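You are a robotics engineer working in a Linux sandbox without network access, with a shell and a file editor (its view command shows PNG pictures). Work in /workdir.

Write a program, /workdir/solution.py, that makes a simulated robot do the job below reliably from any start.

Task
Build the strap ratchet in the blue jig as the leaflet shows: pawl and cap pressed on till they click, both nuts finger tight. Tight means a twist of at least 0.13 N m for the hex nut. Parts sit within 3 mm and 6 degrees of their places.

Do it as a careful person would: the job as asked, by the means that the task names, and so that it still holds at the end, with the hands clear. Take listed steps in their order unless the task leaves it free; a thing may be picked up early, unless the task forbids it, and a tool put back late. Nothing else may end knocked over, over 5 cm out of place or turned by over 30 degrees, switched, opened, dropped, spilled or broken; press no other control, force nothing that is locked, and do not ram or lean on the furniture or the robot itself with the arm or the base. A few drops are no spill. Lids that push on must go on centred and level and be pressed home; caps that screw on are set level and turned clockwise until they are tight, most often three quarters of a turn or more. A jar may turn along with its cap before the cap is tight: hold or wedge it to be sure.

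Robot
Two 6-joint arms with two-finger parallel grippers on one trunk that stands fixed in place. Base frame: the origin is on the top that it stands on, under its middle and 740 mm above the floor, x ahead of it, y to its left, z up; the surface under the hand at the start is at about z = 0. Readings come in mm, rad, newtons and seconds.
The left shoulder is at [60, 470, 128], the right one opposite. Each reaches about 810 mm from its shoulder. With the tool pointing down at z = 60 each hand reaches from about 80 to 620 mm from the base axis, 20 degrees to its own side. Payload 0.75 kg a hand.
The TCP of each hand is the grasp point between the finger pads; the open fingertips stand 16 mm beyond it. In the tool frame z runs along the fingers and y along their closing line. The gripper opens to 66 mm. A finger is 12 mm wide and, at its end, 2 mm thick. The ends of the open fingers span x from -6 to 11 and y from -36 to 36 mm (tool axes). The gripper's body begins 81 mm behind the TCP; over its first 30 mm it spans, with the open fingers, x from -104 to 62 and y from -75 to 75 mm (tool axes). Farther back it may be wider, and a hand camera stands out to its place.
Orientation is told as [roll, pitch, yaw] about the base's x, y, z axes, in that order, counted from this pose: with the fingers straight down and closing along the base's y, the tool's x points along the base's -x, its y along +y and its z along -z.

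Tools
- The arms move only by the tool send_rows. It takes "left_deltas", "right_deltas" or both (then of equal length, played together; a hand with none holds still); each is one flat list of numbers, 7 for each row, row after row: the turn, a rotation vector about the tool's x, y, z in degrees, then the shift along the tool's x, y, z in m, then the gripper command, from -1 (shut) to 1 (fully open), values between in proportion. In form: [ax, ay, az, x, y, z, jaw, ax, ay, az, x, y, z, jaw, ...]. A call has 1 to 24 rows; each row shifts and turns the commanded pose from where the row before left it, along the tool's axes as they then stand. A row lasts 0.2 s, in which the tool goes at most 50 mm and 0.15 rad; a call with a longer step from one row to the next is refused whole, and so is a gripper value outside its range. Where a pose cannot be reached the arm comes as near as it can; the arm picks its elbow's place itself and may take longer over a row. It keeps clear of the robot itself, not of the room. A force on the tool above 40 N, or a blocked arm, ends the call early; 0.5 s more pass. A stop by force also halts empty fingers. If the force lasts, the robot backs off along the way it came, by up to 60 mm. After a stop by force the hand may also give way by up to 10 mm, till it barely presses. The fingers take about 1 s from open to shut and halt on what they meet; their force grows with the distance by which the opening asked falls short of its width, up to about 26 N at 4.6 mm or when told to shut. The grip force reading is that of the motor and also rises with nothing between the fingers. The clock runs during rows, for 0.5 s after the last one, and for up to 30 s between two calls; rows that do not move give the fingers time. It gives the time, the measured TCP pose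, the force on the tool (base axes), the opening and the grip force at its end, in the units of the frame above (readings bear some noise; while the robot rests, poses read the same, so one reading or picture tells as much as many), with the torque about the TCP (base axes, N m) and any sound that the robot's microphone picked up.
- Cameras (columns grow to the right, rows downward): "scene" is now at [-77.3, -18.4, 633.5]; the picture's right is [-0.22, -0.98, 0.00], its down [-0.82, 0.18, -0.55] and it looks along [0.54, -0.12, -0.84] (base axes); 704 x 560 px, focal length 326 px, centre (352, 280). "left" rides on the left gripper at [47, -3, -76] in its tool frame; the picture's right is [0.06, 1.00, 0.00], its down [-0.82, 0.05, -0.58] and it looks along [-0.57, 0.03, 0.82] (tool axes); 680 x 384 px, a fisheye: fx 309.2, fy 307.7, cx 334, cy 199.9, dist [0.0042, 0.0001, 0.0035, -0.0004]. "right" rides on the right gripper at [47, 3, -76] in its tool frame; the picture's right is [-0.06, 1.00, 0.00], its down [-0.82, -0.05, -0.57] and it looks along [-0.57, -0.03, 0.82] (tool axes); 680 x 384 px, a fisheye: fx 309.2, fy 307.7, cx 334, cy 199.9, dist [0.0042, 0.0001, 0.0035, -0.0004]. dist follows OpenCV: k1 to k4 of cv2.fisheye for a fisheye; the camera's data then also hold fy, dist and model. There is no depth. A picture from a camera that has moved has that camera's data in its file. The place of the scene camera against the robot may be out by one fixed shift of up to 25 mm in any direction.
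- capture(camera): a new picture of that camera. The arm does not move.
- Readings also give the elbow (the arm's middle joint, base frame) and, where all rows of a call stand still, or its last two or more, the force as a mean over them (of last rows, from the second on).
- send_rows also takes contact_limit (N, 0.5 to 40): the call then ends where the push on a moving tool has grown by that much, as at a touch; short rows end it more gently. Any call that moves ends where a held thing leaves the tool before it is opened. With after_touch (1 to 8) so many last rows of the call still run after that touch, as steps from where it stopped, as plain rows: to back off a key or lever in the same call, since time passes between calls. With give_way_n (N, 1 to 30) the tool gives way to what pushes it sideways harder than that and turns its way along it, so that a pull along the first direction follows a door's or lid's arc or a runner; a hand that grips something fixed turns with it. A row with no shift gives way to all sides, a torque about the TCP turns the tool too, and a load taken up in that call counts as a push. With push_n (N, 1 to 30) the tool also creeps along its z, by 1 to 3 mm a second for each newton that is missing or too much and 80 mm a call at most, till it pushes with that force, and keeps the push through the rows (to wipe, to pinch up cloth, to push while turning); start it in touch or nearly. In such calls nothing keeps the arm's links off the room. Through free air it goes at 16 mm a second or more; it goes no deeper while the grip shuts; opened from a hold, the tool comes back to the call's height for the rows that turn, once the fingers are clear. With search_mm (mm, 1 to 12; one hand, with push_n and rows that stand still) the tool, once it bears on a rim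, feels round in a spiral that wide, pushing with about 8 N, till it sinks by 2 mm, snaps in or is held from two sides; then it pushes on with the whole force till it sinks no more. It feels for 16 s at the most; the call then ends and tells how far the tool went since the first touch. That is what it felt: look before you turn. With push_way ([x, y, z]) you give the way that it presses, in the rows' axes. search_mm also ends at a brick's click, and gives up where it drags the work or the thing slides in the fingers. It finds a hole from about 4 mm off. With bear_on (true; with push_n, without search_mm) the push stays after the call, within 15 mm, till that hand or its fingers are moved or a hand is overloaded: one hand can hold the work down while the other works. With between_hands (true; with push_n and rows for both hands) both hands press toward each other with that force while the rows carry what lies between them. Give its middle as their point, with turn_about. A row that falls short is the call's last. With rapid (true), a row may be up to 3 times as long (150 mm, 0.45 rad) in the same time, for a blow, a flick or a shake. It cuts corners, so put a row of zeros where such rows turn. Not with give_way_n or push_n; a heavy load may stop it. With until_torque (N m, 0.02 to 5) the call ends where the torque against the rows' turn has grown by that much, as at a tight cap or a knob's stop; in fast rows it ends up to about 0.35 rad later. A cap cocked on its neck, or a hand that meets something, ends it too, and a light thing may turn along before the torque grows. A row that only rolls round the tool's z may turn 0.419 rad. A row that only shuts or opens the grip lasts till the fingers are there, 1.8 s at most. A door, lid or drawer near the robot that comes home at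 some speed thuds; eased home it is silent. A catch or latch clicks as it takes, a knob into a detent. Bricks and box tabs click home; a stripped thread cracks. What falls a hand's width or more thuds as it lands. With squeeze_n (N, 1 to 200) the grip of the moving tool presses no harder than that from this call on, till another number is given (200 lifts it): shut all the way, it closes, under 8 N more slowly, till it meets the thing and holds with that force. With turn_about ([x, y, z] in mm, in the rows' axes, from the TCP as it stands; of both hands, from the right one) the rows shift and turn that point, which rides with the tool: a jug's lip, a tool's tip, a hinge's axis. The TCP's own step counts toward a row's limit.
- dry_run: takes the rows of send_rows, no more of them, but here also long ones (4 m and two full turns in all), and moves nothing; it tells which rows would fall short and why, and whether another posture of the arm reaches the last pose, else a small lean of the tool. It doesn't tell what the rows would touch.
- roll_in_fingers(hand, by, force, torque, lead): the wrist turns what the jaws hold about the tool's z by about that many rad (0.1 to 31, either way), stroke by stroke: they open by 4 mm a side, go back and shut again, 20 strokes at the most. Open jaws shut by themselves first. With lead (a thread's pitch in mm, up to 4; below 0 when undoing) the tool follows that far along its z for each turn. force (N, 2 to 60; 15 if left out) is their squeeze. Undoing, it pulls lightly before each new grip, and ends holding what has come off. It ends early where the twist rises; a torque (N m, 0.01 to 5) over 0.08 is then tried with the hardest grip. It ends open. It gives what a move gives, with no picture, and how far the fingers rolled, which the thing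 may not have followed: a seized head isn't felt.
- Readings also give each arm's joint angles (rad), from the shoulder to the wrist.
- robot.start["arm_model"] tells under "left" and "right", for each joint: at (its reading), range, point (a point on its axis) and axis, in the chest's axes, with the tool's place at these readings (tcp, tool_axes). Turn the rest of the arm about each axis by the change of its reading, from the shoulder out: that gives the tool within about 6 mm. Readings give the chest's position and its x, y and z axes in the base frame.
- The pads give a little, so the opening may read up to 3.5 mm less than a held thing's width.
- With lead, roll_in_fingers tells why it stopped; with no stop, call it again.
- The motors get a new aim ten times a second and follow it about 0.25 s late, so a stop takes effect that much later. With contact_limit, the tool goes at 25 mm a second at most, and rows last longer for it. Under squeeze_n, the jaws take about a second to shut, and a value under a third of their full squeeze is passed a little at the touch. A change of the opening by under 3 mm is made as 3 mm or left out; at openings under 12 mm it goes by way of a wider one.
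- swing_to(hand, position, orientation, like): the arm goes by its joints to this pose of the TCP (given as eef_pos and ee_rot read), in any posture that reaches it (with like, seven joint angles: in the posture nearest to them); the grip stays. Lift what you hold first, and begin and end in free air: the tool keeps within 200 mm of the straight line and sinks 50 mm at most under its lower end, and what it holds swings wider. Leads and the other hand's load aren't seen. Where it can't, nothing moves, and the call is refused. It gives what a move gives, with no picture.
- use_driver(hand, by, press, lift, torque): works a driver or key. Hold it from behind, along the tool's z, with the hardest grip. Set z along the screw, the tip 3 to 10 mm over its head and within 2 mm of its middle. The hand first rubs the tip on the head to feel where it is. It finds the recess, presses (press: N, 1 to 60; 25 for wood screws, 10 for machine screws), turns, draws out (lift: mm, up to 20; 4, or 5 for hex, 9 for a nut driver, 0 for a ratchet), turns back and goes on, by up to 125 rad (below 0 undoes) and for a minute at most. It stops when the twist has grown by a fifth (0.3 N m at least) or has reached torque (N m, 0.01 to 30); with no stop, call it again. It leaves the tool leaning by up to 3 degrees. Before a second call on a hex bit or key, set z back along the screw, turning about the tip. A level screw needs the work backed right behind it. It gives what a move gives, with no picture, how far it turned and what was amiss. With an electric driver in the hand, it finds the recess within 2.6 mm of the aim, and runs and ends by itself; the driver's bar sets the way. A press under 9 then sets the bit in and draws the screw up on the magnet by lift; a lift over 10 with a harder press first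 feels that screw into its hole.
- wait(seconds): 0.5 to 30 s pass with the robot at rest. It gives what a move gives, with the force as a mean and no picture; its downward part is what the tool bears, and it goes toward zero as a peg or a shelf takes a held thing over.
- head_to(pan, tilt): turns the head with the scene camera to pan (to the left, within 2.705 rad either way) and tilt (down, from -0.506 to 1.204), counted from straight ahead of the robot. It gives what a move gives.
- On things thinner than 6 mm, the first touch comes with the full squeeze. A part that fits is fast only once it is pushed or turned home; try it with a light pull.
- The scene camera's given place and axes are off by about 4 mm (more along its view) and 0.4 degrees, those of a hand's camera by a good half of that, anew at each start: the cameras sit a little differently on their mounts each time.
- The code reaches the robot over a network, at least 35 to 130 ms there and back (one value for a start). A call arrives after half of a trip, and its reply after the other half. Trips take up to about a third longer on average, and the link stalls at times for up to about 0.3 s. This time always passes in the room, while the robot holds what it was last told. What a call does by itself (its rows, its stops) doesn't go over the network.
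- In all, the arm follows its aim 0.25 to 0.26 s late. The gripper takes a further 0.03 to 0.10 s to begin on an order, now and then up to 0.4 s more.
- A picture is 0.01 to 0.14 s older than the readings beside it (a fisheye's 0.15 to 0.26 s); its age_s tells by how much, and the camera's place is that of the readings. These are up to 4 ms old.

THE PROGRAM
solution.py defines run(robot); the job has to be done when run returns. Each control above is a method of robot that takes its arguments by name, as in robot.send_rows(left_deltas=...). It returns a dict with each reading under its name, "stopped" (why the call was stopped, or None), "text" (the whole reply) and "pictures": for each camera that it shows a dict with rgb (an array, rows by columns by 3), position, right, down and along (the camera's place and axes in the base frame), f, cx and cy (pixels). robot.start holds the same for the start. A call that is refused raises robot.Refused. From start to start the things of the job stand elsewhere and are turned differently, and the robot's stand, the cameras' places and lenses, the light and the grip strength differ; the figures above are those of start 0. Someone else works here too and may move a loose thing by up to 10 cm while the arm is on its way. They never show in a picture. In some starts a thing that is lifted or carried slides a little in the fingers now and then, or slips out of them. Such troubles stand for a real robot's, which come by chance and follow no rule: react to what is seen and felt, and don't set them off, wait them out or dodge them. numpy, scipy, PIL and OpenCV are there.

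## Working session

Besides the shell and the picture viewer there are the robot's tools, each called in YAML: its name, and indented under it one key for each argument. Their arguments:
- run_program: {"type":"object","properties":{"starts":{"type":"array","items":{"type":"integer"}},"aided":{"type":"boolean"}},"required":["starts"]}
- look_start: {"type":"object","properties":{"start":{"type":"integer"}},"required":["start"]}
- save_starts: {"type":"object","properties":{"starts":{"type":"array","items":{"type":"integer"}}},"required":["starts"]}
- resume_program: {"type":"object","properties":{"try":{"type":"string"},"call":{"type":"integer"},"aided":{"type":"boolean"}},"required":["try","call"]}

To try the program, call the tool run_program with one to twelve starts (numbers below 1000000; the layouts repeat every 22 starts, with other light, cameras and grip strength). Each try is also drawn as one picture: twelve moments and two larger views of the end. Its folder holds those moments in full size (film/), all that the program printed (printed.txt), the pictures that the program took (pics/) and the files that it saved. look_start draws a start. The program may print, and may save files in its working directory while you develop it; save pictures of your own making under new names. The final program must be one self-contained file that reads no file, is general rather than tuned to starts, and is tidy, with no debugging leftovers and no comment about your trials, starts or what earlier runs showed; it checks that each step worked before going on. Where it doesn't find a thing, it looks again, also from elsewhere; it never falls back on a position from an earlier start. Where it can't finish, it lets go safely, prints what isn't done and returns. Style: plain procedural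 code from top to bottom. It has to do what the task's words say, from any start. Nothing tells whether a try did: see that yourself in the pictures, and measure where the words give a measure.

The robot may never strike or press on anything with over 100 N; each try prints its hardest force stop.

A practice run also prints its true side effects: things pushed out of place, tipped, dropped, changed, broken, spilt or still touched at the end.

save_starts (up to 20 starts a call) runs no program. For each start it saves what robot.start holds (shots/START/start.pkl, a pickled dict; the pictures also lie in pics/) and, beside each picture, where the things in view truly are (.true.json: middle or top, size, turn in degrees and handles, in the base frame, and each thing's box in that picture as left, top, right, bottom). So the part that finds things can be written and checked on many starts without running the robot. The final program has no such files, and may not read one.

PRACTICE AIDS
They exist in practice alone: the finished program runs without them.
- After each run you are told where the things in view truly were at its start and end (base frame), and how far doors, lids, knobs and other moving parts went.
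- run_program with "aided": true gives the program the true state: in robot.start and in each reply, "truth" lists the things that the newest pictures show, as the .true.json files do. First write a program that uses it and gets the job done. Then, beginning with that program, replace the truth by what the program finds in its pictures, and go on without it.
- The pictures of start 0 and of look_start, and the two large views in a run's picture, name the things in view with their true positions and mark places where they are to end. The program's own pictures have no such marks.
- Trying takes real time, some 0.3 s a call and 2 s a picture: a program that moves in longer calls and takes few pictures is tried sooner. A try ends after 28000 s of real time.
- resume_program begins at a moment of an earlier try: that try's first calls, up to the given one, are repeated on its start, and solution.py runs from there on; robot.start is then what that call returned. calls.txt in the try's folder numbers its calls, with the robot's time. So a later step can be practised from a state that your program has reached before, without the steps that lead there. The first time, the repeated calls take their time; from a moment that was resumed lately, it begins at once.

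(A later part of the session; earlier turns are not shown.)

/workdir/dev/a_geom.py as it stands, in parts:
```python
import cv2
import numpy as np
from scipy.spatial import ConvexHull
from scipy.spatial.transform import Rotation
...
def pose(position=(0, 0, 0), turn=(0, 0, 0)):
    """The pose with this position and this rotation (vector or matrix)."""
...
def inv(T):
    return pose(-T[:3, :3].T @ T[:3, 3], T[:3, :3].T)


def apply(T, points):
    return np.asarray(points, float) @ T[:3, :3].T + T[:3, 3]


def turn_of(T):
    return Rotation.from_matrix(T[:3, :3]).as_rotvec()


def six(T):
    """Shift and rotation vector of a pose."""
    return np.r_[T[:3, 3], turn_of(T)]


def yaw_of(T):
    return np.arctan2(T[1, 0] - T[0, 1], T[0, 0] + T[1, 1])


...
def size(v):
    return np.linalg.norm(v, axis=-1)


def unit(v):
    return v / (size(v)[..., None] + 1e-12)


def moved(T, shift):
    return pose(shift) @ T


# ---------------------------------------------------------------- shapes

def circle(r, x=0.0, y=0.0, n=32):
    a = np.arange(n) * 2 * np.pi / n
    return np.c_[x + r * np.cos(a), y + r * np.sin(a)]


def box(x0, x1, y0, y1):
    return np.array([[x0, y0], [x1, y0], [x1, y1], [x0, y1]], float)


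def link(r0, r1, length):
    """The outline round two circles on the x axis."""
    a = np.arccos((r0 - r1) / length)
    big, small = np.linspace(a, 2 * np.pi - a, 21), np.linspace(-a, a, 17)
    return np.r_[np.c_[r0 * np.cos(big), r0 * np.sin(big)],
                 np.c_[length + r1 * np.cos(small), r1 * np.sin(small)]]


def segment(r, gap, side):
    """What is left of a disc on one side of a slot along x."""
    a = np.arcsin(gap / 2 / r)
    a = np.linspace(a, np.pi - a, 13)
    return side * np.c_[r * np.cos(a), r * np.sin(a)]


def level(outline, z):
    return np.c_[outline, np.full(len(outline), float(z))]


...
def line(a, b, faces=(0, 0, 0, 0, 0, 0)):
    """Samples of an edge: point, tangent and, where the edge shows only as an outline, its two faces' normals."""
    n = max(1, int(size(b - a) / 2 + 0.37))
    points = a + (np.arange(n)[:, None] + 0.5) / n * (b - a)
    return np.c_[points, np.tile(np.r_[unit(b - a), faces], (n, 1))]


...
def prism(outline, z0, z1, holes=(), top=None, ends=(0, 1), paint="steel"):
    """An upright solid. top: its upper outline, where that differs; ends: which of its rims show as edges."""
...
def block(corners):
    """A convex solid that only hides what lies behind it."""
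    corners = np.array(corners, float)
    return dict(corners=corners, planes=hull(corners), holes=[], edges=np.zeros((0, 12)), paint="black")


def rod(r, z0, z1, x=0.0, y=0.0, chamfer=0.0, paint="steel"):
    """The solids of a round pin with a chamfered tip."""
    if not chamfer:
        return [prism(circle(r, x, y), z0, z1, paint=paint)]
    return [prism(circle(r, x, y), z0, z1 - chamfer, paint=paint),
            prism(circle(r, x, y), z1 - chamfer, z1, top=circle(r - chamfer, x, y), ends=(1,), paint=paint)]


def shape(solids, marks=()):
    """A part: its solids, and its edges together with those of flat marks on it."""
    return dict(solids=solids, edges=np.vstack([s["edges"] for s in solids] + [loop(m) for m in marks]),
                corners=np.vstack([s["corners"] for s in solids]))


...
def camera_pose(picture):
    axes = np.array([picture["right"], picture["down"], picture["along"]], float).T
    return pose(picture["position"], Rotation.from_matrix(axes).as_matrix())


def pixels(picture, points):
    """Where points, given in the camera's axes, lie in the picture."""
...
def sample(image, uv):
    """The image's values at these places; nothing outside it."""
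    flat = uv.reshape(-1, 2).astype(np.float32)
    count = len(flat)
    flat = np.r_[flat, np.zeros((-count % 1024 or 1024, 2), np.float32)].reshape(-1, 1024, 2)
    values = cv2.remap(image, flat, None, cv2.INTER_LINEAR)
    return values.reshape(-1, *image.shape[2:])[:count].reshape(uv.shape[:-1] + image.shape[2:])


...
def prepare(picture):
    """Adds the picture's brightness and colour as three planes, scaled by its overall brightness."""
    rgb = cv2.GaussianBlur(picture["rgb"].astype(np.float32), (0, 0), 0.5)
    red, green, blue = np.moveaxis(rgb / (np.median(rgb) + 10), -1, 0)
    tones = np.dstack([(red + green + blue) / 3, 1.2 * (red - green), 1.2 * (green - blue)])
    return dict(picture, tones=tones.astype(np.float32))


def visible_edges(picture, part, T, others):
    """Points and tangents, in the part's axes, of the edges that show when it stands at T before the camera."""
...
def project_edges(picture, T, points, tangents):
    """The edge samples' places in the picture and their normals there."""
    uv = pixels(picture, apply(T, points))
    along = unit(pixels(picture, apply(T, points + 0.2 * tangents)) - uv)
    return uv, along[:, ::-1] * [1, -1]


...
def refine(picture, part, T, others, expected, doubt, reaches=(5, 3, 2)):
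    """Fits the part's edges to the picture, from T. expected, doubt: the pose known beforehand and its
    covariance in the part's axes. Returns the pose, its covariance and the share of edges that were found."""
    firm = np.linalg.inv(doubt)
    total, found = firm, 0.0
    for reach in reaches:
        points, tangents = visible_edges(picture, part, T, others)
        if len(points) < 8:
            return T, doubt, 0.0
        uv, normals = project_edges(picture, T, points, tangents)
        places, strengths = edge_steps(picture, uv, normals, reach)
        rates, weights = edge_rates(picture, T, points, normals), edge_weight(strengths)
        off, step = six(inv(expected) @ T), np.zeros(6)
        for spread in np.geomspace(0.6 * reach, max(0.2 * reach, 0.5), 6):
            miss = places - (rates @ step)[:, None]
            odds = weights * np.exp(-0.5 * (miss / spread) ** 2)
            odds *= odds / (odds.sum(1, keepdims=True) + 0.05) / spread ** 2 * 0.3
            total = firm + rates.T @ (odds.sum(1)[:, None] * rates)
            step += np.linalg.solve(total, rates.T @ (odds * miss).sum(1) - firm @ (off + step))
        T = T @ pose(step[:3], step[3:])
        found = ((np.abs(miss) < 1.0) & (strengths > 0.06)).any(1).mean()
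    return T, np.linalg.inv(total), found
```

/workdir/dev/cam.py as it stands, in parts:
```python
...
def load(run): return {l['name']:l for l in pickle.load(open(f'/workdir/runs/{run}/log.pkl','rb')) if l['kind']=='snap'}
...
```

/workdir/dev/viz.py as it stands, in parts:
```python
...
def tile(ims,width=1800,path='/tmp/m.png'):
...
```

```bash
mkdir -p /workdir/src && cd /workdir/src && cp ../dev/a_geom.py a_geom.py && python3 - <<'E'
s=open('a_geom.py').read()
s=s.replace("import cv2\n","from itertools import product\nfrom types import SimpleNamespace\n\nimport cv2\n",1)
s=s.replace('''def moved(T, shift):
    return pose(shift) @ T
''','''def moved(T, shift):
    return pose(shift) @ T


def flat(x, y, z, yaw):
    """A level pose."""
    return pose((x, y, z), yaw * Z)


def levelled(T):
    return flat(*T[:3, 3], yaw_of(T))


def tilt_of(T):
    return np.arccos(np.clip(T[2, 2], -1, 1))


def spread(shift, turn):
    """A covariance from the standard deviations of a shift and of a turn."""
    return np.diag(np.r_[shift * np.ones(3), turn * np.ones(3)] ** 2)
''')
s=s.replace("for spread in np.geomspace","for width in np.geomspace").replace("(miss / spread)","(miss / width)").replace("/ spread ** 2","/ width ** 2")
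s=s.replace('''    flat = uv.reshape(-1, 2).astype(np.float32)
    count = len(flat)
    flat = np.r_[flat, np.zeros((-count % 1024 or 1024, 2), np.float32)].reshape(-1, 1024, 2)
    values = cv2.remap(image, flat, None, cv2.INTER_LINEAR)''','''    places = uv.reshape(-1, 2).astype(np.float32)
    count = len(places)
    places = np.r_[places, np.zeros((-count % 1024 or 1024, 2), np.float32)].reshape(-1, 1024, 2)
    values = cv2.remap(image, places, None, cv2.INTER_LINEAR)''')
open('a_geom.py','w').write(s)
E
cat > b_parts.py <<'E'


# ---------------------------------------------------------------- the parts
# A part's origin is under its bore. The jig's origin is on the table under its socket, with x toward the handle end.

def jig_shape():
    solids = [prism(box(-134.3, 149.1, -39.7, 39.7), 0, 10, paint="blue"),
              prism(circle(20.9), 10, 14.5, ends=(0,), paint="blue"),
              prism(circle(20.9), 14.5, 24, holes=[circle(15.4)], ends=(1,), paint="blue"),
              prism(box(-115.7, -83.6, -24.7, 24.7), 10, 32.6, paint="blue"),
              prism(box(99.4, 130.4, -24.7, 24.7), 10, 24.5, paint="blue")]
    for side in (1, -1):
        solids += rod(2.9, 32.6, 39.7, -100, side * 19.15, 1.9) + rod(2.9, 24.5, 31.6, 115, side * 19.15, 1.9)
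        solids += [prism(circle(4.56, x, side * 31), 10, 12.1, ends=(1,)) for x in (-124.6, 140.2)]
    return shape(solids, [level(circle(15.4), 14.5), level(box(-77, -26.9, -38, -25.8), 11),
                          level(box(34.8, 84.9, -38, -25.8), 11)])


def spool_shape():
    solids = [prism(circle(15), 0, 4)]
    for side in (1, -1):
        half = segment(10.5, 5, side)
        solids += [prism(half, 4, 95, ends=(0,)), prism(half, 95, 98, top=segment(9.3, 7, side), ends=(1,))]
    return shape(solids)


def wheel_shape():
    a = np.arange(14) * np.pi / 7
    teeth = np.c_[24.5 * np.cos(a), 24.5 * np.sin(a), 20.8 * np.cos(a + 0.025), 20.8 * np.sin(a + 0.025)]
    return shape([prism(teeth.reshape(-1, 2), 0, 4, holes=[segment(11.07, 3, side) for side in (1, -1)])])


JIG = jig_shape()
SHAPES = {
    "spool": spool_shape(),
    "lower handle arm": shape([prism(link(20, 15, 115), 0, 4, holes=[circle(11)]), prism(box(26, 62, -9, 9), 4, 6)]
                              + rod(5.6, 4, 93, 115)),
    "wheel": wheel_shape(),
    "lower frame plate": shape([prism(link(21, 15, 100), 0, 4, holes=[circle(11)], paint="brass"),
                                prism(box(20, 24, -17, 17), 4, 58, paint="brass")] + rod(5.7, 4, 76, 100)),
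    "grip": shape([prism(circle(14), 0, 70, holes=[circle(6.3)], paint="orange")]),
    "sleeve": shape([prism(circle(9.5), 0, 54, holes=[circle(6.3)], paint="brass")]),
    "upper frame plate": shape([prism(link(21, 15, 100), 0, 4, holes=[circle(11), circle(6.25, 100)], paint="brass")]
                               + rod(2.5, 4, 14, 55, -4)),
    "upper handle arm": shape([prism(link(20, 15, 115), 0, 4, holes=[circle(11), circle(6.25, 115)])]),
    "cap": shape([prism(circle(15.5), 0, 11, paint="black"),
                  prism(circle(15.5), 11, 13, top=circle(12), ends=(), paint="black")]),
    "pawl": shape([prism(circle(8.7), 0, 13, holes=[circle(3.1)], paint="red"),
                   prism(np.array([[0.7, -6.6], [28.4, -13.2], [27.1, -7.2], [5.2, 5.3]]), 0, 4, paint="red")]),
    "nut": shape([prism(circle(10.97, n=6), 0, 12, holes=[circle(6.2)])]),
}


# ---------------------------------------------------------------- the gripper, in the tool's axes

def finger_shape(side):
    blade = [(9.6, -0.5, 16.5), (-1.8, -0.5, 16.5), (9.6, 2.5, 16.5), (-1.8, 2.5, 16.5),
             (21, 3, -45), (21, 29, -45), (-19.5, 3, -45), (-19.5, 29, -45)]
    root = [(x, y, z) for x, z in ((-19.5, -45), (21, -36), (28, -44), (28, -55), (15, -81), (-35, -81))
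            for y in (4, 30)]
    return shape([block(np.array(corners) * [1, side, 1]) for corners in (blade, root)])


def fingertips_shape(opening):
    outline = np.array([(13.15, 9.75, -5), (9.08, 0, 15.8), (-1.27, 0, 15.8), (-8.5, 1.5, -10)]) + opening / 2 * Y
    edges = [line(a, b) for tip in (outline, outline * [1, -1, 1]) for a, b in zip(tip, tip[1:])]
    return dict(solids=[], edges=np.vstack(edges), corners=outline)


FINGERS = {side: finger_shape(side) for side in (1, -1)}
BODY = shape([block(list(product(x, y, z))) for x, y, z in (((-45, 62), (-75, 75), (-81, -120)),
                                                            ((-104, -45), (-35, 35), (-90, -140)),
                                                            ((34, 60), (-16, 16), (-66, -81)),
                                                            ((-40, 40), (-40, 40), (-120, -240)))])


def fingers(T, opening):
    """The two fingers, as pairs of shape and pose, of a tool at T."""
    return [(FINGERS[side], T @ pose(side * opening / 2 * Y)) for side in (1, -1)]
E
cat > c_arm.py <<'E'


# ---------------------------------------------------------------- the arms
# The joints' zero points are off by some degrees. `told` poses are as the robot reads and takes them; all other poses
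# are corrected by the offsets that calibrate() finds.

UPPER_ARM, FOREARM, HAND = 305.94, 299.9, 199.7
DOWN = np.diag([-1.0, 1, -1])
OPEN = 66.0

robot = None
arms = {}
cell = SimpleNamespace()


class Trouble(Exception):
    """A step did not go as it should."""


def forward(arm, q):
    """The tool's pose at these joint angles."""
    return (pose(arm.shoulder, q[0] * Z) @ pose(turn=q[1] * Y) @ pose(UPPER_ARM * Z, q[2] * Y)
            @ pose(FOREARM * Z, q[3] * Z) @ pose(turn=q[4] * Y) @ pose(HAND * Z, q[5] * Z))


def joints(arm, T):
    """The joint angles, elbow up, for a pose of the tool."""
    wrist = T[:3, 3] - HAND * T[:3, 2] - arm.shoulder
    far, waist, slope = size(wrist), np.arctan2(wrist[1], wrist[0]), np.arctan2(size(wrist[:2]), wrist[2])
    upper = slope - np.arccos(min((UPPER_ARM ** 2 + far ** 2 - FOREARM ** 2) / (2 * UPPER_ARM * far), 1))
    fore = slope + np.arccos(min((FOREARM ** 2 + far ** 2 - UPPER_ARM ** 2) / (2 * FOREARM * far), 1))
    R = (pose(turn=waist * Z) @ pose(turn=fore * Y))[:3, :3].T @ T[:3, :3]
    return np.array([waist, upper, fore - upper, np.arctan2(R[1, 2], R[0, 2]), np.arccos(np.clip(R[2, 2], -1, 1)),
                     np.arctan2(R[2, 1], -R[2, 0])])


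def reachable(arm, T):
    q = joints(arm, T)
    return q[1] < 1.36 and 0.3 < q[2] < 2.8 and abs(q[3]) < 1.5 and 0.3 < q[4] < 2.1 and abs(q[5]) < 2.9


def told_pose(reply, hand):
    return pose(reply[hand + "_eef_pos"], Rotation.from_euler("xyz", reply[hand + "_ee_rot"]).as_matrix() @ DOWN)


def tool(arm):
    """Where the tool is."""
    return forward(arm, joints(arm, arm.told) + arm.offsets)


def goal(arm):
    """Where the tool is asked to be."""
    return forward(arm, joints(arm, arm.aim) + arm.offsets)


def set_up(start):
    for hand in ("left", "right"):
        told = told_pose(start, hand)
        shoulder = start["chest position"] + np.array(start["arm_model"][hand]["point"][1], float)
        mount = inv(told) @ camera_pose(start["pictures"][hand])
        arms[hand] = SimpleNamespace(hand=hand, side=np.sign(shoulder[1]), shoulder=shoulder, told=told, aim=told,
                                     offsets=np.zeros(6), told_mount=mount, mount=mount, jaw=OPEN,
                                     opening=start[hand + "_width"], held=None, grasp=None)


def take_in(reply, arm=None):
    """Notes the readings of a reply. Returns whether the arm's move was cut short."""
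    for each in arms.values():
        each.told, each.opening = told_pose(reply, each.hand), reply[each.hand + "_width"]
        each.force = np.array(reply[each.hand + "_force"], float)
    cell.reply = reply
    short = bool(reply["stopped"]) or any("out of reach" in key for key in reply)
    if short and arm:
        arm.aim = arm.told
    return short


def rows_for(arm, start, aims):
    rows = []
    for a, b in zip([start] + aims, aims):
        step = six(inv(a) @ b)
        rows += [*np.degrees(step[3:]), *step[:3] / 1000, 2 * arm.jaw / OPEN - 1]
    return {arm.hand + "_deltas": [float(value) for value in rows]}


def send(arm, path, **options):
    """Leads the tool through these poses, one to a row. Returns whether it went all the way."""
    aims = [forward(arm, joints(arm, T) - arm.offsets) for T in path]
    while aims:
        reply = robot.send_rows(**rows_for(arm, arm.aim, aims[:24]), **options)
        arm.aim, aims = aims[:24][-1], aims[24:]
        if take_in(reply, arm):
            return False
    return True


def straight(a, b, step=30.0):
    """Poses along the straight line from a to b."""
    turn = turn_of(inv(a) @ b)
    n = int(max(size(b[:3, 3] - a[:3, 3]) / step, size(turn) / 0.12)) + 1
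    return [moved(a @ pose(turn=turn * k / n), (b[:3, 3] - a[:3, 3]) * k / n) for k in range(1, n + 1)]


def sweep(arm, a, b, step=36.0):
    """Poses from a to b by an even turn of the joints, at an evenly changing height."""
    qa, qb = joints(arm, a), joints(arm, b)
    path = [a]
    for k in np.linspace(0, 1, 61)[1:]:
        T = forward(arm, qa + k * (qb - qa))
        path.append(moved(T, (a[2, 3] + k * (b[2, 3] - a[2, 3]) - T[2, 3]) * Z))
    steps = [six(inv(p) @ q) for p, q in zip(path, path[1:])]
    effort = np.cumsum([0] + [max(size(s[:3]) / step, size(s[3:]) / 0.12) + 1e-6 for s in steps])
    poses = []
    for k in np.interp(np.linspace(0, effort[-1], int(effort[-1]) + 2)[1:], effort, np.arange(61)):
        i = min(int(k), 59)
        poses.append(path[i] @ pose(steps[i][:3] * (k - i), steps[i][3:] * (k - i)))
    return poses


def move(arm, T, step=30.0, **options):
    return send(arm, straight(goal(arm), T, step), **options)


def shift(arm, by, step=30.0, **options):
    return move(arm, moved(goal(arm), by), step, **options)


def set_jaw(arm, opening, **options):
    arm.jaw = float(np.clip(opening, 0, OPEN))
    send(arm, [goal(arm)] * 2, **options)


def raised(arm, T, height):
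    """The pose above T at this height, drawn in toward the shoulder as far as the arm needs."""
    T = moved(T, max(height - T[2, 3], 0) * Z)
    inward = unit((arm.shoulder - T[:3, 3]) * [1, 1, 0])
    while joints(arm, T)[2] < 0.25:
        T = moved(T, 3 * inward)
    return T


def travel(arm, T, height=190.0):
    """Goes up, across at a safe height and down to T."""
    start = goal(arm)
    a, b = raised(arm, start, height), raised(arm, T, height)
    if not send(arm, straight(start, a) + sweep(arm, a, b) + straight(b, T, 20)):
        raise Trouble(f"the {arm.hand} arm was stopped on its way")


def park(arm):
    travel(arm, pose(arm.shoulder * [1, 1, 0] + (230, arm.side * 110, 260), Rotation.from_euler("z", arm.side * 0.45).as_matrix() @ DOWN))
E
cat > d_look.py <<'E'


# ---------------------------------------------------------------- measuring

def look(arm):
    """A new picture of the hand's camera, with the camera's pose and the fingers that hide a part of it."""
    picture = prepare(robot.capture(camera=arm.hand)["pictures"][arm.hand])
    arm.told = camera_pose(picture) @ inv(arm.told_mount)
    return dict(picture, eye=tool(arm) @ arm.mount, cover=fingers(inv(arm.mount), arm.opening))


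def before_camera(picture, things):
    return picture["cover"] + [(part, inv(picture["eye"]) @ T) for part, T in things]


def measure(picture, part, T, doubt, others=(), reaches=(5, 3, 2), start=None):
    """Fits a part that is expected at T. Returns its pose, the covariance and the share of its edges found."""
    view = inv(picture["eye"])
    fit, covariance, found = refine(picture, part, view @ (T if start is None else start),
                                    before_camera(picture, others), view @ T, doubt, reaches)
    return picture["eye"] @ fit, covariance, found


def gradients(picture):
    """The products of the picture's slopes, from which the contrast across any direction follows."""
    if "slopes" not in picture:
        soft = cv2.GaussianBlur(picture["tones"], (0, 0), 1.2)
        gx, gy = (cv2.Sobel(soft, cv2.CV_32F, *order) / 8 for order in ((1, 0), (0, 1)))
        picture["slopes"] = np.dstack([(gx * gx).sum(2), 2 * (gx * gy).sum(2), (gy * gy).sum(2)])
    return picture["slopes"]


def search(picture, part, guesses, reach, others=()):
    """Slides each guess over the picture by up to `reach` pixels. Returns scores and poses, the best first."""
    steps = np.arange(-reach, reach + 1, 2.0)
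    slides = np.array(list(product(steps, steps)))
    cover, results = before_camera(picture, others), []
    for guess in guesses:
        T = inv(picture["eye"]) @ guess
        points, tangents = visible_edges(picture, part, T, cover)
        if len(points) < 8:
            continue
        some = np.linspace(0, len(points) - 1, min(len(points), 130)).astype(int)
        uv, n = project_edges(picture, T, points[some], tangents[some])
        slopes = sample(gradients(picture), uv + slides[:, None])
        contrast = np.sqrt(np.einsum("ijk,jk->ij", slopes, np.c_[n[:, 0] ** 2, n.prod(1), n[:, 1] ** 2]).clip(0))
        scores = (contrast / (contrast + 0.03)).mean(1)
        middle = apply(T, points.mean(0))
        ways = np.cross(unit(middle), [X, Y])
        rates = pixels(picture, middle + np.cross(ways, middle) * 1e-3) - pixels(picture, middle)
        turn = np.linalg.solve(rates.T * 1e3, slides[scores.argmax()]) @ ways
        results.append((scores.max(), picture["eye"] @ pose(turn=turn) @ T))
    return sorted(results, key=lambda result: -result[0])


def nearer(picture, T, middle, factor):
    """The pose with its point `middle` at another distance from the camera."""
    return moved(T, (apply(T, middle) - picture["eye"][:3, 3]) * (factor - 1))


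# ---------------------------------------------------------------- calibration

def viewpoint(arm, point, yaw, distance, lean=0.0, aside=0.0, slant=0.3):
    """The tool pose from which the camera sees the point at this distance, `slant` rad off the tool's axis."""
    R = Rotation.from_euler("xyz", (aside, -lean, yaw)).as_matrix() @ DOWN
    return pose(point - R @ (arm.mount[:3, 3] + distance * np.array([-np.sin(slant), 0, np.cos(slant)])), R)


def bearing(arm, point):
    return np.arctan2(*(point - arm.shoulder)[1::-1])


def find_mount(arm, pictures):
    """Finds the camera's place on the gripper from the open fingertips."""
    tips, told, results = fingertips_shape(arm.opening), inv(arm.told_mount), []
    for picture in pictures:
        picture = dict(picture, eye=np.eye(4), cover=[])
        guess = search(picture, tips, [moved(told, k * Z) for k in (-6, -3, 0, 3, 6)], 22)[0][1]
        guess = pose(guess[:3, 3], told[:3, :3])
        fit, _, found = measure(picture, tips, told, spread(3.5, 0.003), reaches=(6, 4, 2), start=guess)
        results.append((found, six(inv(told) @ fit)))
    fit = np.median([fit for found, fit in results if found >= np.median([r[0] for r in results])], 0)
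    arm.tip_mount = arm.mount = inv(told @ pose(fit[:3], fit[3:]))


def fit_arms():
    """Fits the joints' offsets, the cameras' mounts and the jig's pose to all the sightings of the jig."""
    doubts = np.r_[25, 25, 3, 0.1, np.tile([0.015] * 3 + [0.04] * 3 + [0.5] * 3 + [0.003] * 3, 2)]

    def unpack(u):
        v = u * doubts
        cell.jig = flat(*(cell.jig_guess[:3, 3] + v[:3]), yaw_of(cell.jig_guess) + v[3])
        for arm, w in zip(arms.values(), v[4:].reshape(2, 12)):
            arm.offsets, arm.mount = w[:6], getattr(arm, "tip_mount", arm.told_mount) @ pose(w[6:9], w[9:])

    def misses(u):
        unpack(u)
        return np.concatenate([u] + [
            weight @ six(inv(forward(arms[hand], q + arms[hand].offsets) @ arms[hand].mount @ seen) @ cell.jig)
            for hand, q, seen, weight in cell.sightings])

    unpack(least_squares(misses, np.zeros(len(doubts)), loss="soft_l1", f_scale=2, max_nfev=12).x)


def sight_jig(arm, picture, sure):
    """Adds the jig's pose in this picture to the sightings."""
    turns, factors = ((0,), (1,)) if sure else (np.arange(-3, 4) * 0.03, (0.93, 0.965, 1, 1.035, 1.07))
    guesses = [nearer(picture, cell.jig @ pose(turn=a * Z), 15 * Z, k) for a in turns for k in factors]
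    fits = [measure(picture, JIG, T, spread(20, 0.15), reaches=(7, 5, 3, 2))
            for _, T in search(picture, JIG, guesses, 30 if sure else 64)[:3]]
    T, covariance, found = max(fits, key=lambda fit: fit[2], default=(None, None, 0))
    if found > 0.6:
        weight = np.linalg.cholesky(np.linalg.inv(covariance + spread(0.5, 0.003))).T
        cell.sightings.append((arm.hand, joints(arm, arm.told), inv(picture["eye"]) @ T, weight))
        fit_arms()
    return found > 0.6


def calibrate(arm):
    """Looks at the jig from several sides to learn the arm's offsets."""
    pictures, seen = [], 0
    for yaw, lean, aside, distance in ((0, 0, 0, 290), (0.9, 0.2, 0, 240), (0.3, -0.15, 0.3, 220), (-0.9, 0.2, 0, 240),
                                       (-0.3, 0.5, -0.3, 220), (0, 0.1, 0, 200)):
        middle = apply(cell.jig, (7, 0, 15))
        heading = bearing(arm, middle) / 2
        for more in np.arange(0, 0.8, 0.1):
            T = viewpoint(arm, middle, heading + yaw, distance, lean, aside)
            T = pose(middle, more * np.cross(unit((middle - arm.shoulder) * [1, 1, 0]), Z)) @ moved(T, -middle)
            T = raised(arm, T, 150)
            if reachable(arm, T):
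                break
        else:
            continue
        travel(arm, T, 170)
        pictures.append(look(arm))
        seen += sight_jig(arm, pictures[-1], seen > 1)
    find_mount(arm, pictures)
    fit_arms()
    if seen < 3:
        raise Trouble(f"the {arm.hand} camera does not find the jig")
E
sed -i 's/^from scipy.spatial import ConvexHull/from scipy.optimize import least_squares\nfrom scipy.spatial import ConvexHull/' a_geom.py
cat > z_dev.py <<'E'


# ================================================================ DEV ONLY
import pickle as _pk, os as _os, time as _time
np.set_printoptions(precision=2, suppress=True, linewidth=200)
DEG = np.array([1, 1, 1, 57.3, 57.3, 57.3])
LOG = []


class Logged:
    def __init__(s, r):
        s.r = r; s.start = r.start; s.Refused = r.Refused; s.n = 0; s.truth = r.start.get("truth"); s.clock = r.start["clock"]
        LOG.append(("start", {}, r.start))

    def __getattr__(s, name):
        def call(**k):
            reply = getattr(s.r, name)(**k)
            s.n += 1
            LOG.append((name, k, reply))
            if reply.get("truth"): s.truth = reply["truth"]
            s.clock = reply.get("clock", s.clock)
            if name != "dry_run" and (reply.get("stopped") or any("reach" in key for key in reply)):
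                print("   !!", s.n, name, reply.get("stopped"), [(key, reply[key]) for key in reply if "reach" in key])
            for key in reply:
                if "sound" in key or "hear" in key: print("   SOUND", s.n, key, reply[key])
            return reply
        return call


def say(*a):
    print("[%d %.0fs]" % (robot.n, robot.clock), *a)


def checkpoint(name):
    _pk.dump(dict(arms=arms, cell=cell, n=robot.n), open("ck_%s.pkl" % name, "wb"))
    say("checkpoint", name)


def restore(path):
    d = _pk.load(open(path, "rb")); arms.update(d["arms"]); cell.__dict__.update(d["cell"].__dict__); robot.n = d["n"]


def keep(tag, picture, **k):
    LOG.append(("keep", tag, dict({a: b for a, b in picture.items() if a not in ("tones", "slopes", "cover", "paints")}, n=robot.n,
                                  arms=_pk.loads(_pk.dumps(arms)), **k)))


def run(real):
    global robot
    robot = Logged(real)
    try:
        trial()
    except Exception:
        import traceback; print(traceback.format_exc())
    say("end")
    _pk.dump(LOG, open("log.pkl", "wb"))
E
cat > ../mk.sh <<'E'
#!/bin/bash
# usage: mk.sh trialfile  -> dev build
cd /workdir/src; cat [a-y]_*.py > /workdir/dev/core.py; cat [a-y]_*.py z_dev.py "$1" > /workdir/solution.py; python3 -c "import ast;ast.parse(open('/workdir/solution.py').read())"
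E
chmod +x ../mk.sh; mkdir -p ../trials; cat > ../trials/t1.py <<'E'


def rough_jig(p):
    xs, ys = np.arange(100, 520, 2.), np.arange(-400, 400, 2.)
    P = np.stack(np.meshgrid(xs, ys, [12.], indexing="ij"), -1)[:, :, 0]
    im = sample(p["rgb"], pixels(p, apply(inv(camera_pose(p)), P))).astype(float)
    m = ((im[..., 2] > 1.3 * im[..., 0]) & (im[..., 2] > im[..., 1] * 1.1) & (im[..., 1] > im[..., 0] * 1.1)).astype("uint8")
    n, l, st, ce = cv2.connectedComponentsWithStats(m); k = 1 + np.argmax(st[1:, 4])
    c = cv2.minAreaRect(P[l == k][:, :2].astype("f"))[0]
    return flat(c[0], c[1] + 7, 0, -np.pi / 2)


def trial():
    set_up(robot.start)
    for arm in arms.values(): park(arm)
    p = robot.capture(camera="scene")["pictures"]["scene"]
    cell.truth = robot.truth
    cell.jig = cell.jig_guess = rough_jig(p); cell.sightings = []
    for arm in arms.values():
        t = _time.process_time()
        calibrate(arm)
        say(arm.hand, len(cell.sightings), "offsets", arm.offsets * 57.3, "mount", six(inv(arm.told_mount) @ arm.mount) * DEG, "vs tips", six(inv(arm.tip_mount) @ arm.mount) * DEG, "jig", six(cell.jig) * DEG, "cpu", _time.process_time() - t)
        park(arm)
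    for hand, q, seen, w in cell.sightings:
        print(hand, six(inv(forward(arms[hand], q + arms[hand].offsets) @ arms[hand].mount @ seen) @ cell.jig) * DEG)
    r = robot.dry_run(**rows_for(arms["right"], arms["right"].aim, [pose((100, -400, 30), DOWN), pose((900, -400, 30), DOWN), pose((300, -400, 130), DOWN)])); print(r)
    checkpoint("cal")
E
../mk.sh /workdir/trials/t1.py
```

```text
(no output)
```

run_program:
  starts: [17,22,2]
  aided: true

```text
start 17: the program ran to its end; ended at 61 s after 30 calls; force stops 0; side effects: none; picture: runs/009_start17/film.png
truly, at the start (base frame, mm): slotted spool middle [438.0, -43.0, 49.0], turned -127.0 degrees; lower handle arm middle [404.0, 322.0, 67.0], turned -81.0 degrees; toothed wheel middle [350.0, -240.0, 23.0], turned -90.0 degrees; lower frame plate middle [331.0, 306.0, 59.0], turned -81.0 degrees; spacer sleeve middle [260.0, 35.0, 27.0], turned 105.0 degrees; handle grip middle [177.0, -396.0, 35.0], turned -3.0 degrees; upper frame plate middle [257.0, 295.0, 28.0], turned -81.0 degrees; toothed wheel middle [350.0, -340.0, 23.0], turned -90.0 degrees; upper handle arm middle [182.0, 289.0, 23.0], turned -81.0 degrees; locking pawl middle [563.0, -358.0, 7.0], turned 120.0 degrees; spool cap middle [176.0, -323.0, 7.0], turned -126.0 degrees; hex nut middle [265.0, -264.0, 15.0], turned -56.0 degrees; hex nut middle [451.0, 8.0, 6.0], turned 116.0 degrees; plate rest middle [296.0, 304.0, 11.0], turned -81.0 degrees; ratchet parts board middle [350.0, -300.0, 14.0], turned -90.0 degrees; leaflet middle [630.0, -64.0, 133.0], turned -90.0 degrees
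truly, at the end (base frame, mm): slotted spool middle [438.0, -43.0, 49.0], turned -127.0 degrees; lower handle arm middle [404.0, 322.0, 67.0], turned -81.0 degrees; toothed wheel middle [350.0, -240.0, 23.0], turned -90.0 degrees; lower frame plate middle [331.0, 306.0, 59.0], turned -81.0 degrees; spacer sleeve middle [260.0, 35.0, 27.0], turned 105.0 degrees; handle grip middle [177.0, -396.0, 35.0], turned -3.0 degrees; upper frame plate middle [257.0, 295.0, 28.0], turned -81.0 degrees; toothed wheel middle [350.0, -340.0, 23.0], turned -90.0 degrees; upper handle arm middle [182.0, 289.0, 23.0], turned -81.0 degrees; locking pawl middle [563.0, -358.0, 7.0], turned 120.0 degrees; spool cap middle [176.0, -323.0, 7.0], turned -126.0 degrees; hex nut middle [265.0, -264.0, 15.0], turned -56.0 degrees; hex nut middle [451.0, 8.0, 6.0], turned 116.0 degrees; plate rest middle [296.0, 304.0, 11.0], turned -81.0 degrees; ratchet parts board middle [350.0, -300.0, 14.0], turned -90.0 degrees
hand would fall short: row 1, 2, 3 (row 1: the arm would meet the robot's body; short by 115.0 mm and 0.157 rad; another posture of the arm reaches the last pose)", 'right hand would fall short': "row 1, 2, 3 (row 1: the arm would meet the robot's body; short by 115.0 mm and 0.157 rad; another posture of the arm reaches the last pose)", 'truth': [{'name': 'slotted spool', 'centre': [438.0, -43.0, 49.0], 'size': [30.0, 30.0, 98.0], 'yaw': -127.0, 'tilt': 0, 'foot_top_z': [0.0, 98.0]}, {'name': 'lower handle arm', 'centre': [404.0, 322.0, 67.0], 'size': [150.0, 40.0, 93.0], 'yaw': -81.0, 'tilt': 0, 'foot_top_z': [21.0, 114.0]}, {'name': 'toothed wheel', 'centre': [350.0, -240.0, 23.0], 'size': [49.0, 49.0, 4.0], 'yaw': -90.0, 'tilt': 0, 'foot_top_z': [21.0, 25.0]}, {'name': 'lower frame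 plate', 'centre': [331.0, 306.0, 59.0], 'size': [136.0, 42.0, 76.0], 'yaw': -81.0, 'tilt': 0, 'foot_top_z': [21.0, 97.0]}, {'name': 'spacer sleeve', 'centre': [260.0, 35.0, 27.0], 'size': [19.0, 19.0, 54.0], 'yaw': 105.0, 'tilt': 0, 'foot_top_z': [0.0, 54.0]}, {'name': 'handle grip', 'centre': [177.0, -396.0, 35.0], 'size': [28.0, 28.0, 70.0], 'yaw': -3.0, 'tilt': 0, 'foot_top_z': [0.0, 70.0]}, {'name': 'upper frame plate', 'centre': [257.0, 295.0, 28.0], 'size': [136.0, 42.0, 14.0], 'yaw': -81.0, 'tilt': 0, 'foot_top_z': [21.0, 35.0]}, {'name': 'toothed wheel', 'centre': [350.0, -340.0, 23.0], 'size': [49.0, 49.0, 4.0], 'yaw': -90.0, 'tilt': 0, 'foot_top_z': [21.0, 25.0]}, {'name': 'upper handle arm', 'centre': [182.0, 289.0, 23.0], 'size': [150.0, 40.0, 4.0], 'yaw': -81.0, 'tilt': 0, 'foot_top_z': [21.0, 25.0]}, {'name': 'locking pawl', 'centre': [563.0, -358.0, 7.0], 'size': [40.0, 22.0, 13.0], 'yaw': 120.0, 'tilt': 0, 'foot_top_z': [0.0, 13.0]}, {'name': 'spool cap', 'centre': [176.0, -323.0, 7.0], 'size': [31.0, 31.0, 13.0], 'yaw': -126.0, 'tilt': 0, 'foot_top_z': [0.0, 13.0]}, {'name': 'hex nut', 'centre': [265.0, -264.0, 15.0], 'size': [19.0, 22.0, 12.0], 'yaw': -56.0, 'tilt': 0, 'foot_top_z': [9.0, 21.0]}, {'name': 'hex nut', 'centre': [451.0, 8.0, 6.0], 'size': [19.0, 22.0, 12.0], 'yaw': 116.0, 'tilt': 0, 'foot_top_z': [0.0, 12.0]}, {'name': 'plate rest', 'centre': [296.0, 304.0, 11.0], 'size': [180.0, 300.0, 21.0], 'yaw': -81.0, 'tilt': 0, 'foot_top_z': [0.0, 21.0]}, {'name': 'ratchet parts board', 'centre': [350.0, -300.0, 14.0], 'size': [210.0, 250.0, 27.0], 'yaw': -90.0, 'tilt': 0, 'foot_top_z': [0.0, 27.0]}], 'pictures': {}}
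[30 61s] checkpoint cal
[30 61s] end

start 22: the program ran to its end; ended at 62 s after 31 calls; force stops 0; side effects: none; picture: runs/009_start22/film.png
truly, at the start (base frame, mm): slotted spool middle [380.0, -170.0, 49.0], turned -60.0 degrees; lower handle arm middle [314.0, 179.0, 67.0], turned -99.0 degrees; toothed wheel middle [273.0, -335.0, 23.0], turned -77.0 degrees; lower frame plate middle [239.0, 185.0, 59.0], turned -99.0 degrees; spacer sleeve middle [12.0, -147.0, 27.0], turned -35.0 degrees; handle grip middle [441.0, -263.0, 14.0], turned 101.0 degrees; upper frame plate middle [165.0, 196.0, 28.0], turned -99.0 degrees; toothed wheel middle [296.0, -432.0, 23.0], turned -77.0 degrees; upper handle arm middle [92.0, 213.0, 23.0], turned -99.0 degrees; locking pawl middle [130.0, -181.0, 7.0], turned 145.0 degrees; spool cap middle [291.0, -500.0, 16.0], turned 32.0 degrees; hex nut middle [343.0, -43.0, 6.0], turned 50.0 degrees; hex nut middle [340.0, -87.0, 6.0], turned -139.0 degrees; leaflet middle [519.0, -18.0, 133.0], turned -88.0 degrees; plate rest middle [205.0, 193.0, 11.0], turned -99.0 degrees; ratchet parts board middle [287.0, -393.0, 14.0], turned -77.0 degrees
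truly, at the end (base frame, mm): slotted spool middle [380.0, -170.0, 49.0], turned -60.0 degrees; lower handle arm middle [314.0, 179.0, 67.0], turned -99.0 degrees; toothed wheel middle [273.0, -335.0, 23.0], turned -77.0 degrees; lower frame plate middle [239.0, 185.0, 59.0], turned -99.0 degrees; spacer sleeve middle [12.0, -147.0, 27.0], turned -35.0 degrees; handle grip middle [441.0, -263.0, 14.0], turned 101.0 degrees; upper frame plate middle [165.0, 196.0, 28.0], turned -99.0 degrees; toothed wheel middle [296.0, -432.0, 23.0], turned -77.0 degrees; upper handle arm middle [92.0, 213.0, 23.0], turned -99.0 degrees; locking pawl middle [130.0, -181.0, 7.0], turned 145.0 degrees; spool cap middle [291.0, -500.0, 16.0], turned 32.0 degrees; hex nut middle [343.0, -43.0, 6.0], turned 50.0 degrees; hex nut middle [340.0, -87.0, 6.0], turned -139.0 degrees; ratchet parts board middle [287.0, -393.0, 14.0], turned -77.0 degrees
   0.48  0.06  0.02]
right [ 0.72 -0.2   0.69  0.1  -0.06  0.06]
right [0.25 0.07 0.2  0.1  0.05 0.02]
{'stopped': None, 'text': "right hand would fall short: row 1, 2, 3 (row 1: the arm would meet the robot's body; short by 113.0 mm and 0.157 rad; another posture of the arm reaches the last pose)", 'right hand would fall short': "row 1, 2, 3 (row 1: the arm would meet the robot's body; short by 113.0 mm and 0.157 rad; another posture of the arm reaches the last pose)", 'truth': [{'name': 'slotted spool', 'centre': [380.0, -170.0, 49.0], 'size': [30.0, 30.0, 98.0], 'yaw': -60.0, 'tilt': 0, 'foot_top_z': [0.0, 98.0]}, {'name': 'lower handle arm', 'centre': [314.0, 179.0, 67.0], 'size': [150.0, 40.0, 93.0], 'yaw': -99.0, 'tilt': 0, 'foot_top_z': [21.0, 114.0]}, {'name': 'toothed wheel', 'centre': [273.0, -335.0, 23.0], 'size': [49.0, 49.0, 4.0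], 'yaw': -77.0, 'tilt': 0, 'foot_top_z': [21.0, 25.0]}, {'name': 'lower frame plate', 'centre': [239.0, 185.0, 59.0], 'size': [136.0, 42.0, 76.0], 'yaw': -99.0, 'tilt': 0, 'foot_top_z': [21.0, 97.0]}, {'name': 'spacer sleeve', 'centre': [12.0, -147.0, 27.0], 'size': [19.0, 19.0, 54.0], 'yaw': -35.0, 'tilt': 0, 'foot_top_z': [0.0, 54.0]}, {'name': 'handle grip', 'centre': [441.0, -263.0, 14.0], 'size': [28.0, 28.0, 70.0], 'yaw': 101.0, 'tilt': 90, 'foot_top_z': [-4.0, 31.0]}, {'name': 'upper frame plate', 'centre': [165.0, 196.0, 28.0], 'size': [136.0, 42.0, 14.0], 'yaw': -99.0, 'tilt': 0, 'foot_top_z': [21.0, 35.0]}, {'name': 'toothed wheel', 'centre': [296.0, -432.0, 23.0], 'size': [49.0, 49.0, 4.0], 'yaw': -77.0, 'tilt': 0, 'foot_top_z': [21.0, 25.0]}, {'name': 'upper handle arm', 'centre': [92.0, 213.0, 23.0], 'size': [150.0, 40.0, 4.0], 'yaw': -99.0, 'tilt': 0, 'foot_top_z': [21.0, 25.0]}, {'name': 'locking pawl', 'centre': [130.0, -181.0, 7.0], 'size': [40.0, 22.0, 13.0], 'yaw': 145.0, 'tilt': 0, 'foot_top_z': [0.0, 13.0]}, {'name': 'spool cap', 'centre': [291.0, -500.0, 16.0], 'size': [31.0, 31.0, 13.0], 'yaw': 32.0, 'tilt': 0, 'foot_top_z': [9.0, 22.0]}, {'name': 'hex nut', 'centre': [343.0, -43.0, 6.0], 'size': [19.0, 22.0, 12.0], 'yaw': 50.0, 'tilt': 0, 'foot_top_z': [0.0, 12.0]}, {'name': 'hex nut', 'centre': [340.0, -87.0, 6.0], 'size': [19.0, 22.0, 12.0], 'yaw': -139.0, 'tilt': 0, 'foot_top_z': [0.0, 12.0]}, {'name': 'ratchet parts board', 'centre': [287.0, -393.0, 14.0], 'size': [210.0, 250.0, 27.0], 'yaw': -77.0, 'tilt': 0, 'foot_top_z': [0.0, 27.0]}], 'pictures': {}}
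[31 62s] checkpoint cal
[31 62s] end

start 2: the program ran to its end; ended at 60 s after 30 calls; force stops 0; side effects: none; picture: runs/009_start2/film.png
truly, at the start (base frame, mm): slotted spool middle [531.0, -182.0, 49.0], turned -80.0 degrees; lower handle arm middle [467.0, 323.0, 67.0], turned -98.0 degrees; toothed wheel middle [334.0, -175.0, 23.0], turned -89.0 degrees; lower frame plate middle [392.0, 327.0, 59.0], turned -98.0 degrees; spacer sleeve middle [271.0, 34.0, 27.0], turned -17.0 degrees; handle grip middle [498.0, -108.0, 35.0], turned -63.0 degrees; upper frame plate middle [318.0, 337.0, 28.0], turned -98.0 degrees; toothed wheel middle [335.0, -275.0, 23.0], turned -89.0 degrees; upper handle arm middle [244.0, 353.0, 23.0], turned -98.0 degrees; locking pawl middle [447.0, -86.0, 7.0], turned -97.0 degrees; spool cap middle [383.0, -419.0, 7.0], turned -157.0 degrees; hex nut middle [195.0, -24.0, 6.0], turned -135.0 degrees; hex nut middle [513.0, -270.0, 6.0], turned -78.0 degrees; ratchet parts board middle [335.0, -235.0, 14.0], turned -89.0 degrees; plate rest middle [358.0, 335.0, 11.0], turned -98.0 degrees; leaflet middle [645.0, 117.0, 133.0], turned -93.0 degrees
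truly, at the end (base frame, mm): slotted spool middle [531.0, -182.0, 49.0], turned -80.0 degrees; lower handle arm middle [467.0, 323.0, 67.0], turned -98.0 degrees; toothed wheel middle [334.0, -175.0, 23.0], turned -89.0 degrees; lower frame plate middle [392.0, 327.0, 59.0], turned -98.0 degrees; spacer sleeve middle [271.0, 34.0, 27.0], turned -17.0 degrees; handle grip middle [498.0, -108.0, 35.0], turned -63.0 degrees; upper frame plate middle [318.0, 337.0, 28.0], turned -98.0 degrees; toothed wheel middle [335.0, -275.0, 23.0], turned -89.0 degrees; upper handle arm middle [244.0, 353.0, 23.0], turned -98.0 degrees; locking pawl middle [447.0, -86.0, 7.0], turned -97.0 degrees; spool cap middle [383.0, -419.0, 7.0], turned -157.0 degrees; hex nut middle [195.0, -24.0, 6.0], turned -135.0 degrees; hex nut middle [513.0, -270.0, 6.0], turned -78.0 degrees; plate rest middle [358.0, 335.0, 11.0], turned -98.0 degrees; ratchet parts board middle [335.0, -235.0, 14.0], turned -89.0 degrees
hand would fall short: row 1, 2, 3 (row 1: the arm would meet the robot's body; short by 116.0 mm and 0.14 rad; another posture of the arm reaches the last pose)", 'right hand would fall short': "row 1, 2, 3 (row 1: the arm would meet the robot's body; short by 116.0 mm and 0.14 rad; another posture of the arm reaches the last pose)", 'truth': [{'name': 'slotted spool', 'centre': [531.0, -182.0, 49.0], 'size': [30.0, 30.0, 98.0], 'yaw': -80.0, 'tilt': 0, 'foot_top_z': [0.0, 98.0]}, {'name': 'lower handle arm', 'centre': [467.0, 323.0, 67.0], 'size': [150.0, 40.0, 93.0], 'yaw': -98.0, 'tilt': 0, 'foot_top_z': [21.0, 114.0]}, {'name': 'toothed wheel', 'centre': [334.0, -175.0, 23.0], 'size': [49.0, 49.0, 4.0], 'yaw': -89.0, 'tilt': 0, 'foot_top_z': [21.0, 25.0]}, {'name': 'lower frame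 plate', 'centre': [392.0, 327.0, 59.0], 'size': [136.0, 42.0, 76.0], 'yaw': -98.0, 'tilt': 0, 'foot_top_z': [21.0, 97.0]}, {'name': 'spacer sleeve', 'centre': [271.0, 34.0, 27.0], 'size': [19.0, 19.0, 54.0], 'yaw': -17.0, 'tilt': 0, 'foot_top_z': [0.0, 54.0]}, {'name': 'handle grip', 'centre': [498.0, -108.0, 35.0], 'size': [28.0, 28.0, 70.0], 'yaw': -63.0, 'tilt': 0, 'foot_top_z': [0.0, 70.0]}, {'name': 'upper frame plate', 'centre': [318.0, 337.0, 28.0], 'size': [136.0, 42.0, 14.0], 'yaw': -98.0, 'tilt': 0, 'foot_top_z': [21.0, 35.0]}, {'name': 'toothed wheel', 'centre': [335.0, -275.0, 23.0], 'size': [49.0, 49.0, 4.0], 'yaw': -89.0, 'tilt': 0, 'foot_top_z': [21.0, 25.0]}, {'name': 'upper handle arm', 'centre': [244.0, 353.0, 23.0], 'size': [150.0, 40.0, 4.0], 'yaw': -98.0, 'tilt': 0, 'foot_top_z': [21.0, 25.0]}, {'name': 'locking pawl', 'centre': [447.0, -86.0, 7.0], 'size': [40.0, 22.0, 13.0], 'yaw': -97.0, 'tilt': 0, 'foot_top_z': [0.0, 13.0]}, {'name': 'spool cap', 'centre': [383.0, -419.0, 7.0], 'size': [31.0, 31.0, 13.0], 'yaw': -157.0, 'tilt': 0, 'foot_top_z': [0.0, 13.0]}, {'name': 'hex nut', 'centre': [195.0, -24.0, 6.0], 'size': [19.0, 22.0, 12.0], 'yaw': -135.0, 'tilt': 0, 'foot_top_z': [0.0, 12.0]}, {'name': 'hex nut', 'centre': [513.0, -270.0, 6.0], 'size': [19.0, 22.0, 12.0], 'yaw': -78.0, 'tilt': 0, 'foot_top_z': [0.0, 12.0]}, {'name': 'plate rest', 'centre': [358.0, 335.0, 11.0], 'size': [180.0, 300.0, 21.0], 'yaw': -98.0, 'tilt': 0, 'foot_top_z': [0.0, 21.0]}, {'name': 'ratchet parts board', 'centre': [335.0, -235.0, 14.0], 'size': [210.0, 250.0, 27.0], 'yaw': -89.0, 'tilt': 0, 'foot_top_z': [0.0, 27.0]}], 'pictures': {}}
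[30 60s] checkpoint cal
[30 60s] end
```

```bash
cd /workdir; for s in 17 22 2; do cut -c1-260 runs/009_start$s/printed.txt | grep -v "stopped"; done; sed -i 's/^def run(real):\n    global robot//' src/z_dev.py; python3 - <<'E'
s=open('/workdir/src/z_dev.py').read()
s=s.replace('''    global robot
    robot = Logged(real)
''','''    global robot
    import sys
    robot = Logged(real); out = sys.stdout; sys.stdout = open("log.txt", "w", buffering=1); t0 = _time.time()
''').replace('''    say("end")
''','''    say("end", "wall %.0f cpu %.0f" % (_time.time() - t0, _time.process_time()))
    sys.stdout = out; print(open("log.txt").read()[-150:])
''')
open('/workdir/src/z_dev.py','w').write(s)
E
```

```text
[15 28s] left 6 offsets [-0.12  0.08 -0.15  2.5   0.56 -1.31] mount [ 1.34 -2.94 -4.14 -0.21  0.18 -0.17] vs tips [ 0.58  0.39  0.31 -0.21  0.15  0.02] jig [355.3    5.91   1.79   0.     0.   -89.64] cpu 2.93005705
[28 55s] right 12 offsets [ 0.48  0.03 -0.42 -0.88 -0.5  -0.86] mount [-1.46  0.29  4.76  0.13  0.04  0.06] vs tips [-0.01 -0.3   0.03  0.13  0.06  0.03] jig [350.04   2.09   1.76   0.     0.   -90.  ] cpu 3.904158088
left [ 0.13 -0.02 -1.15  0.19 -0.04 -0.02]
left [-1.1   0.05 -0.78  0.06  0.06  0.01]
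left [ 0.16 -0.39  1.03 -0.06 -0.08  0.02]
left [ 0.27 -0.05  0.13 -0.14  0.15  0.01]
left [-0.15  0.15 -0.4   0.13  0.23  0.05]
left [ 0.57  0.3   2.09  0.02 -0.15 -0.01]
right [ 0.16  0.05 -1.48 -0.18  0.07  0.02]
right [ 0.42  0.42 -0.12  0.09  0.02 -0.03]
right [-0.63 -0.24  0.46  0.02  0.09  0.06]
right [-0.16 -0.21 -0.19  0.21 -0.08 -0.06]
right [-0.43  0.14  0.95 -0.14 -0.12 -0.16]
right [ 0.4  -0.11 -0.04 -0.02  0.15  0.06]
[30 61s] checkpoint cal
[30 61s] end
[15 29s] left 6 offsets [ 0.24  0.05  0.06 -1.16  2.12  3.69] mount [-0.09 -1.94 -0.46 -0.1   0.19 -0.08] vs tips [ 0.92  0.08  0.12 -0.09  0.17  0.03] jig [ 243.01 -101.14    1.98   -0.     -0.    -90.18] cpu 2.87360772
[29 57s] right 12 offsets [ 1.81  0.48 -0.45 -3.84  0.48 -0.2 ] mount [ 1.75  0.57  5.07 -0.11 -0.17  0.17] vs tips [-0.63 -0.12  0.2  -0.12 -0.15 -0.04] jig [ 245.67 -101.08    1.4     0.      0.    -89.83] cpu 4.12571432
left [ 0.04 -0.36 -1.36 -0.04 -0.07 -0.04]
left [-0.3  -0.32  0.13  0.17  0.08 -0.02]
left [-0.05 -0.01  1.42  0.09 -0.15 -0.07]
left [ 0.28  0.06 -0.52 -0.2   0.11  0.05]
left [ 0.14  0.57 -0.67 -0.05  0.03  0.1 ]
left [ 0.21  0.14  1.12  0.02 -0.03 -0.01]
right [ 0.04 -0.04 -1.68 -0.13 -0.01 -0.12]
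right [-0.62  0.49 -0.11  0.01 -0.22  0.04]
right [-0.12 -0.19  0.43  0.06  0.07 -0.07]
right [-0.48 -0.02 -0.3   0.48  0.06  0.02]
right [ 0.72 -0.2   0.69  0.1  -0.06  0.06]
right [0.25 0.07 0.2  0.1  0.05 0.02]
[31 62s] checkpoint cal
[31 62s] end
[15 27s] left 6 offsets [ 0.18 -0.43 -0.19 -2.61  1.3  -0.64] mount [ 1.7  -1.72 -0.23 -0.32  0.26  0.19] vs tips [ 0.81  0.28  0.46 -0.29  0.25  0.05] jig [342.9   45.72   2.17  -0.    -0.   -90.54] cpu 2.949592189
[28 53s] right 12 offsets [ 0.03  0.16  0.14 -2.8   3.73  1.38] mount [ 1.55 -0.8  -0.37 -0.02 -0.05  0.14] vs tips [-0.06 -0.01  0.   -0.01 -0.04 -0.01] jig [346.34  46.5   -0.02  -0.    -0.   -90.13] cpu 4.093951849
left [-0.37  0.45 -3.32 -0.07 -0.05 -0.07]
left [-1.6  -1.02  0.68  0.12  0.33  0.03]
left [-0.5  -0.28  1.35  0.04 -0.   -0.07]
left [ 2.66  0.14 -0.25  0.05 -0.32  0.04]
left [ 1.44  0.72 -0.29  0.14 -0.07  0.08]
left [ 0.06  0.12 -0.51  0.16 -0.12 -0.08]
right [ 0.02  0.11 -0.5   0.52  0.04  0.12]
right [-1.76  1.08 -0.48 -0.18  0.03  0.16]
right [ 4.28 -0.29  0.81  0.22 -0.23  0.04]
right [-0.19 -0.85  0.14  0.32 -0.14 -0.11]
right [ 0.38  0.34 -0.48  0.2   0.21 -0.28]
right [-0.18 -0.24  0.07  0.09  0.09  0.1 ]
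[30 60s] checkpoint cal
[30 60s] end
```

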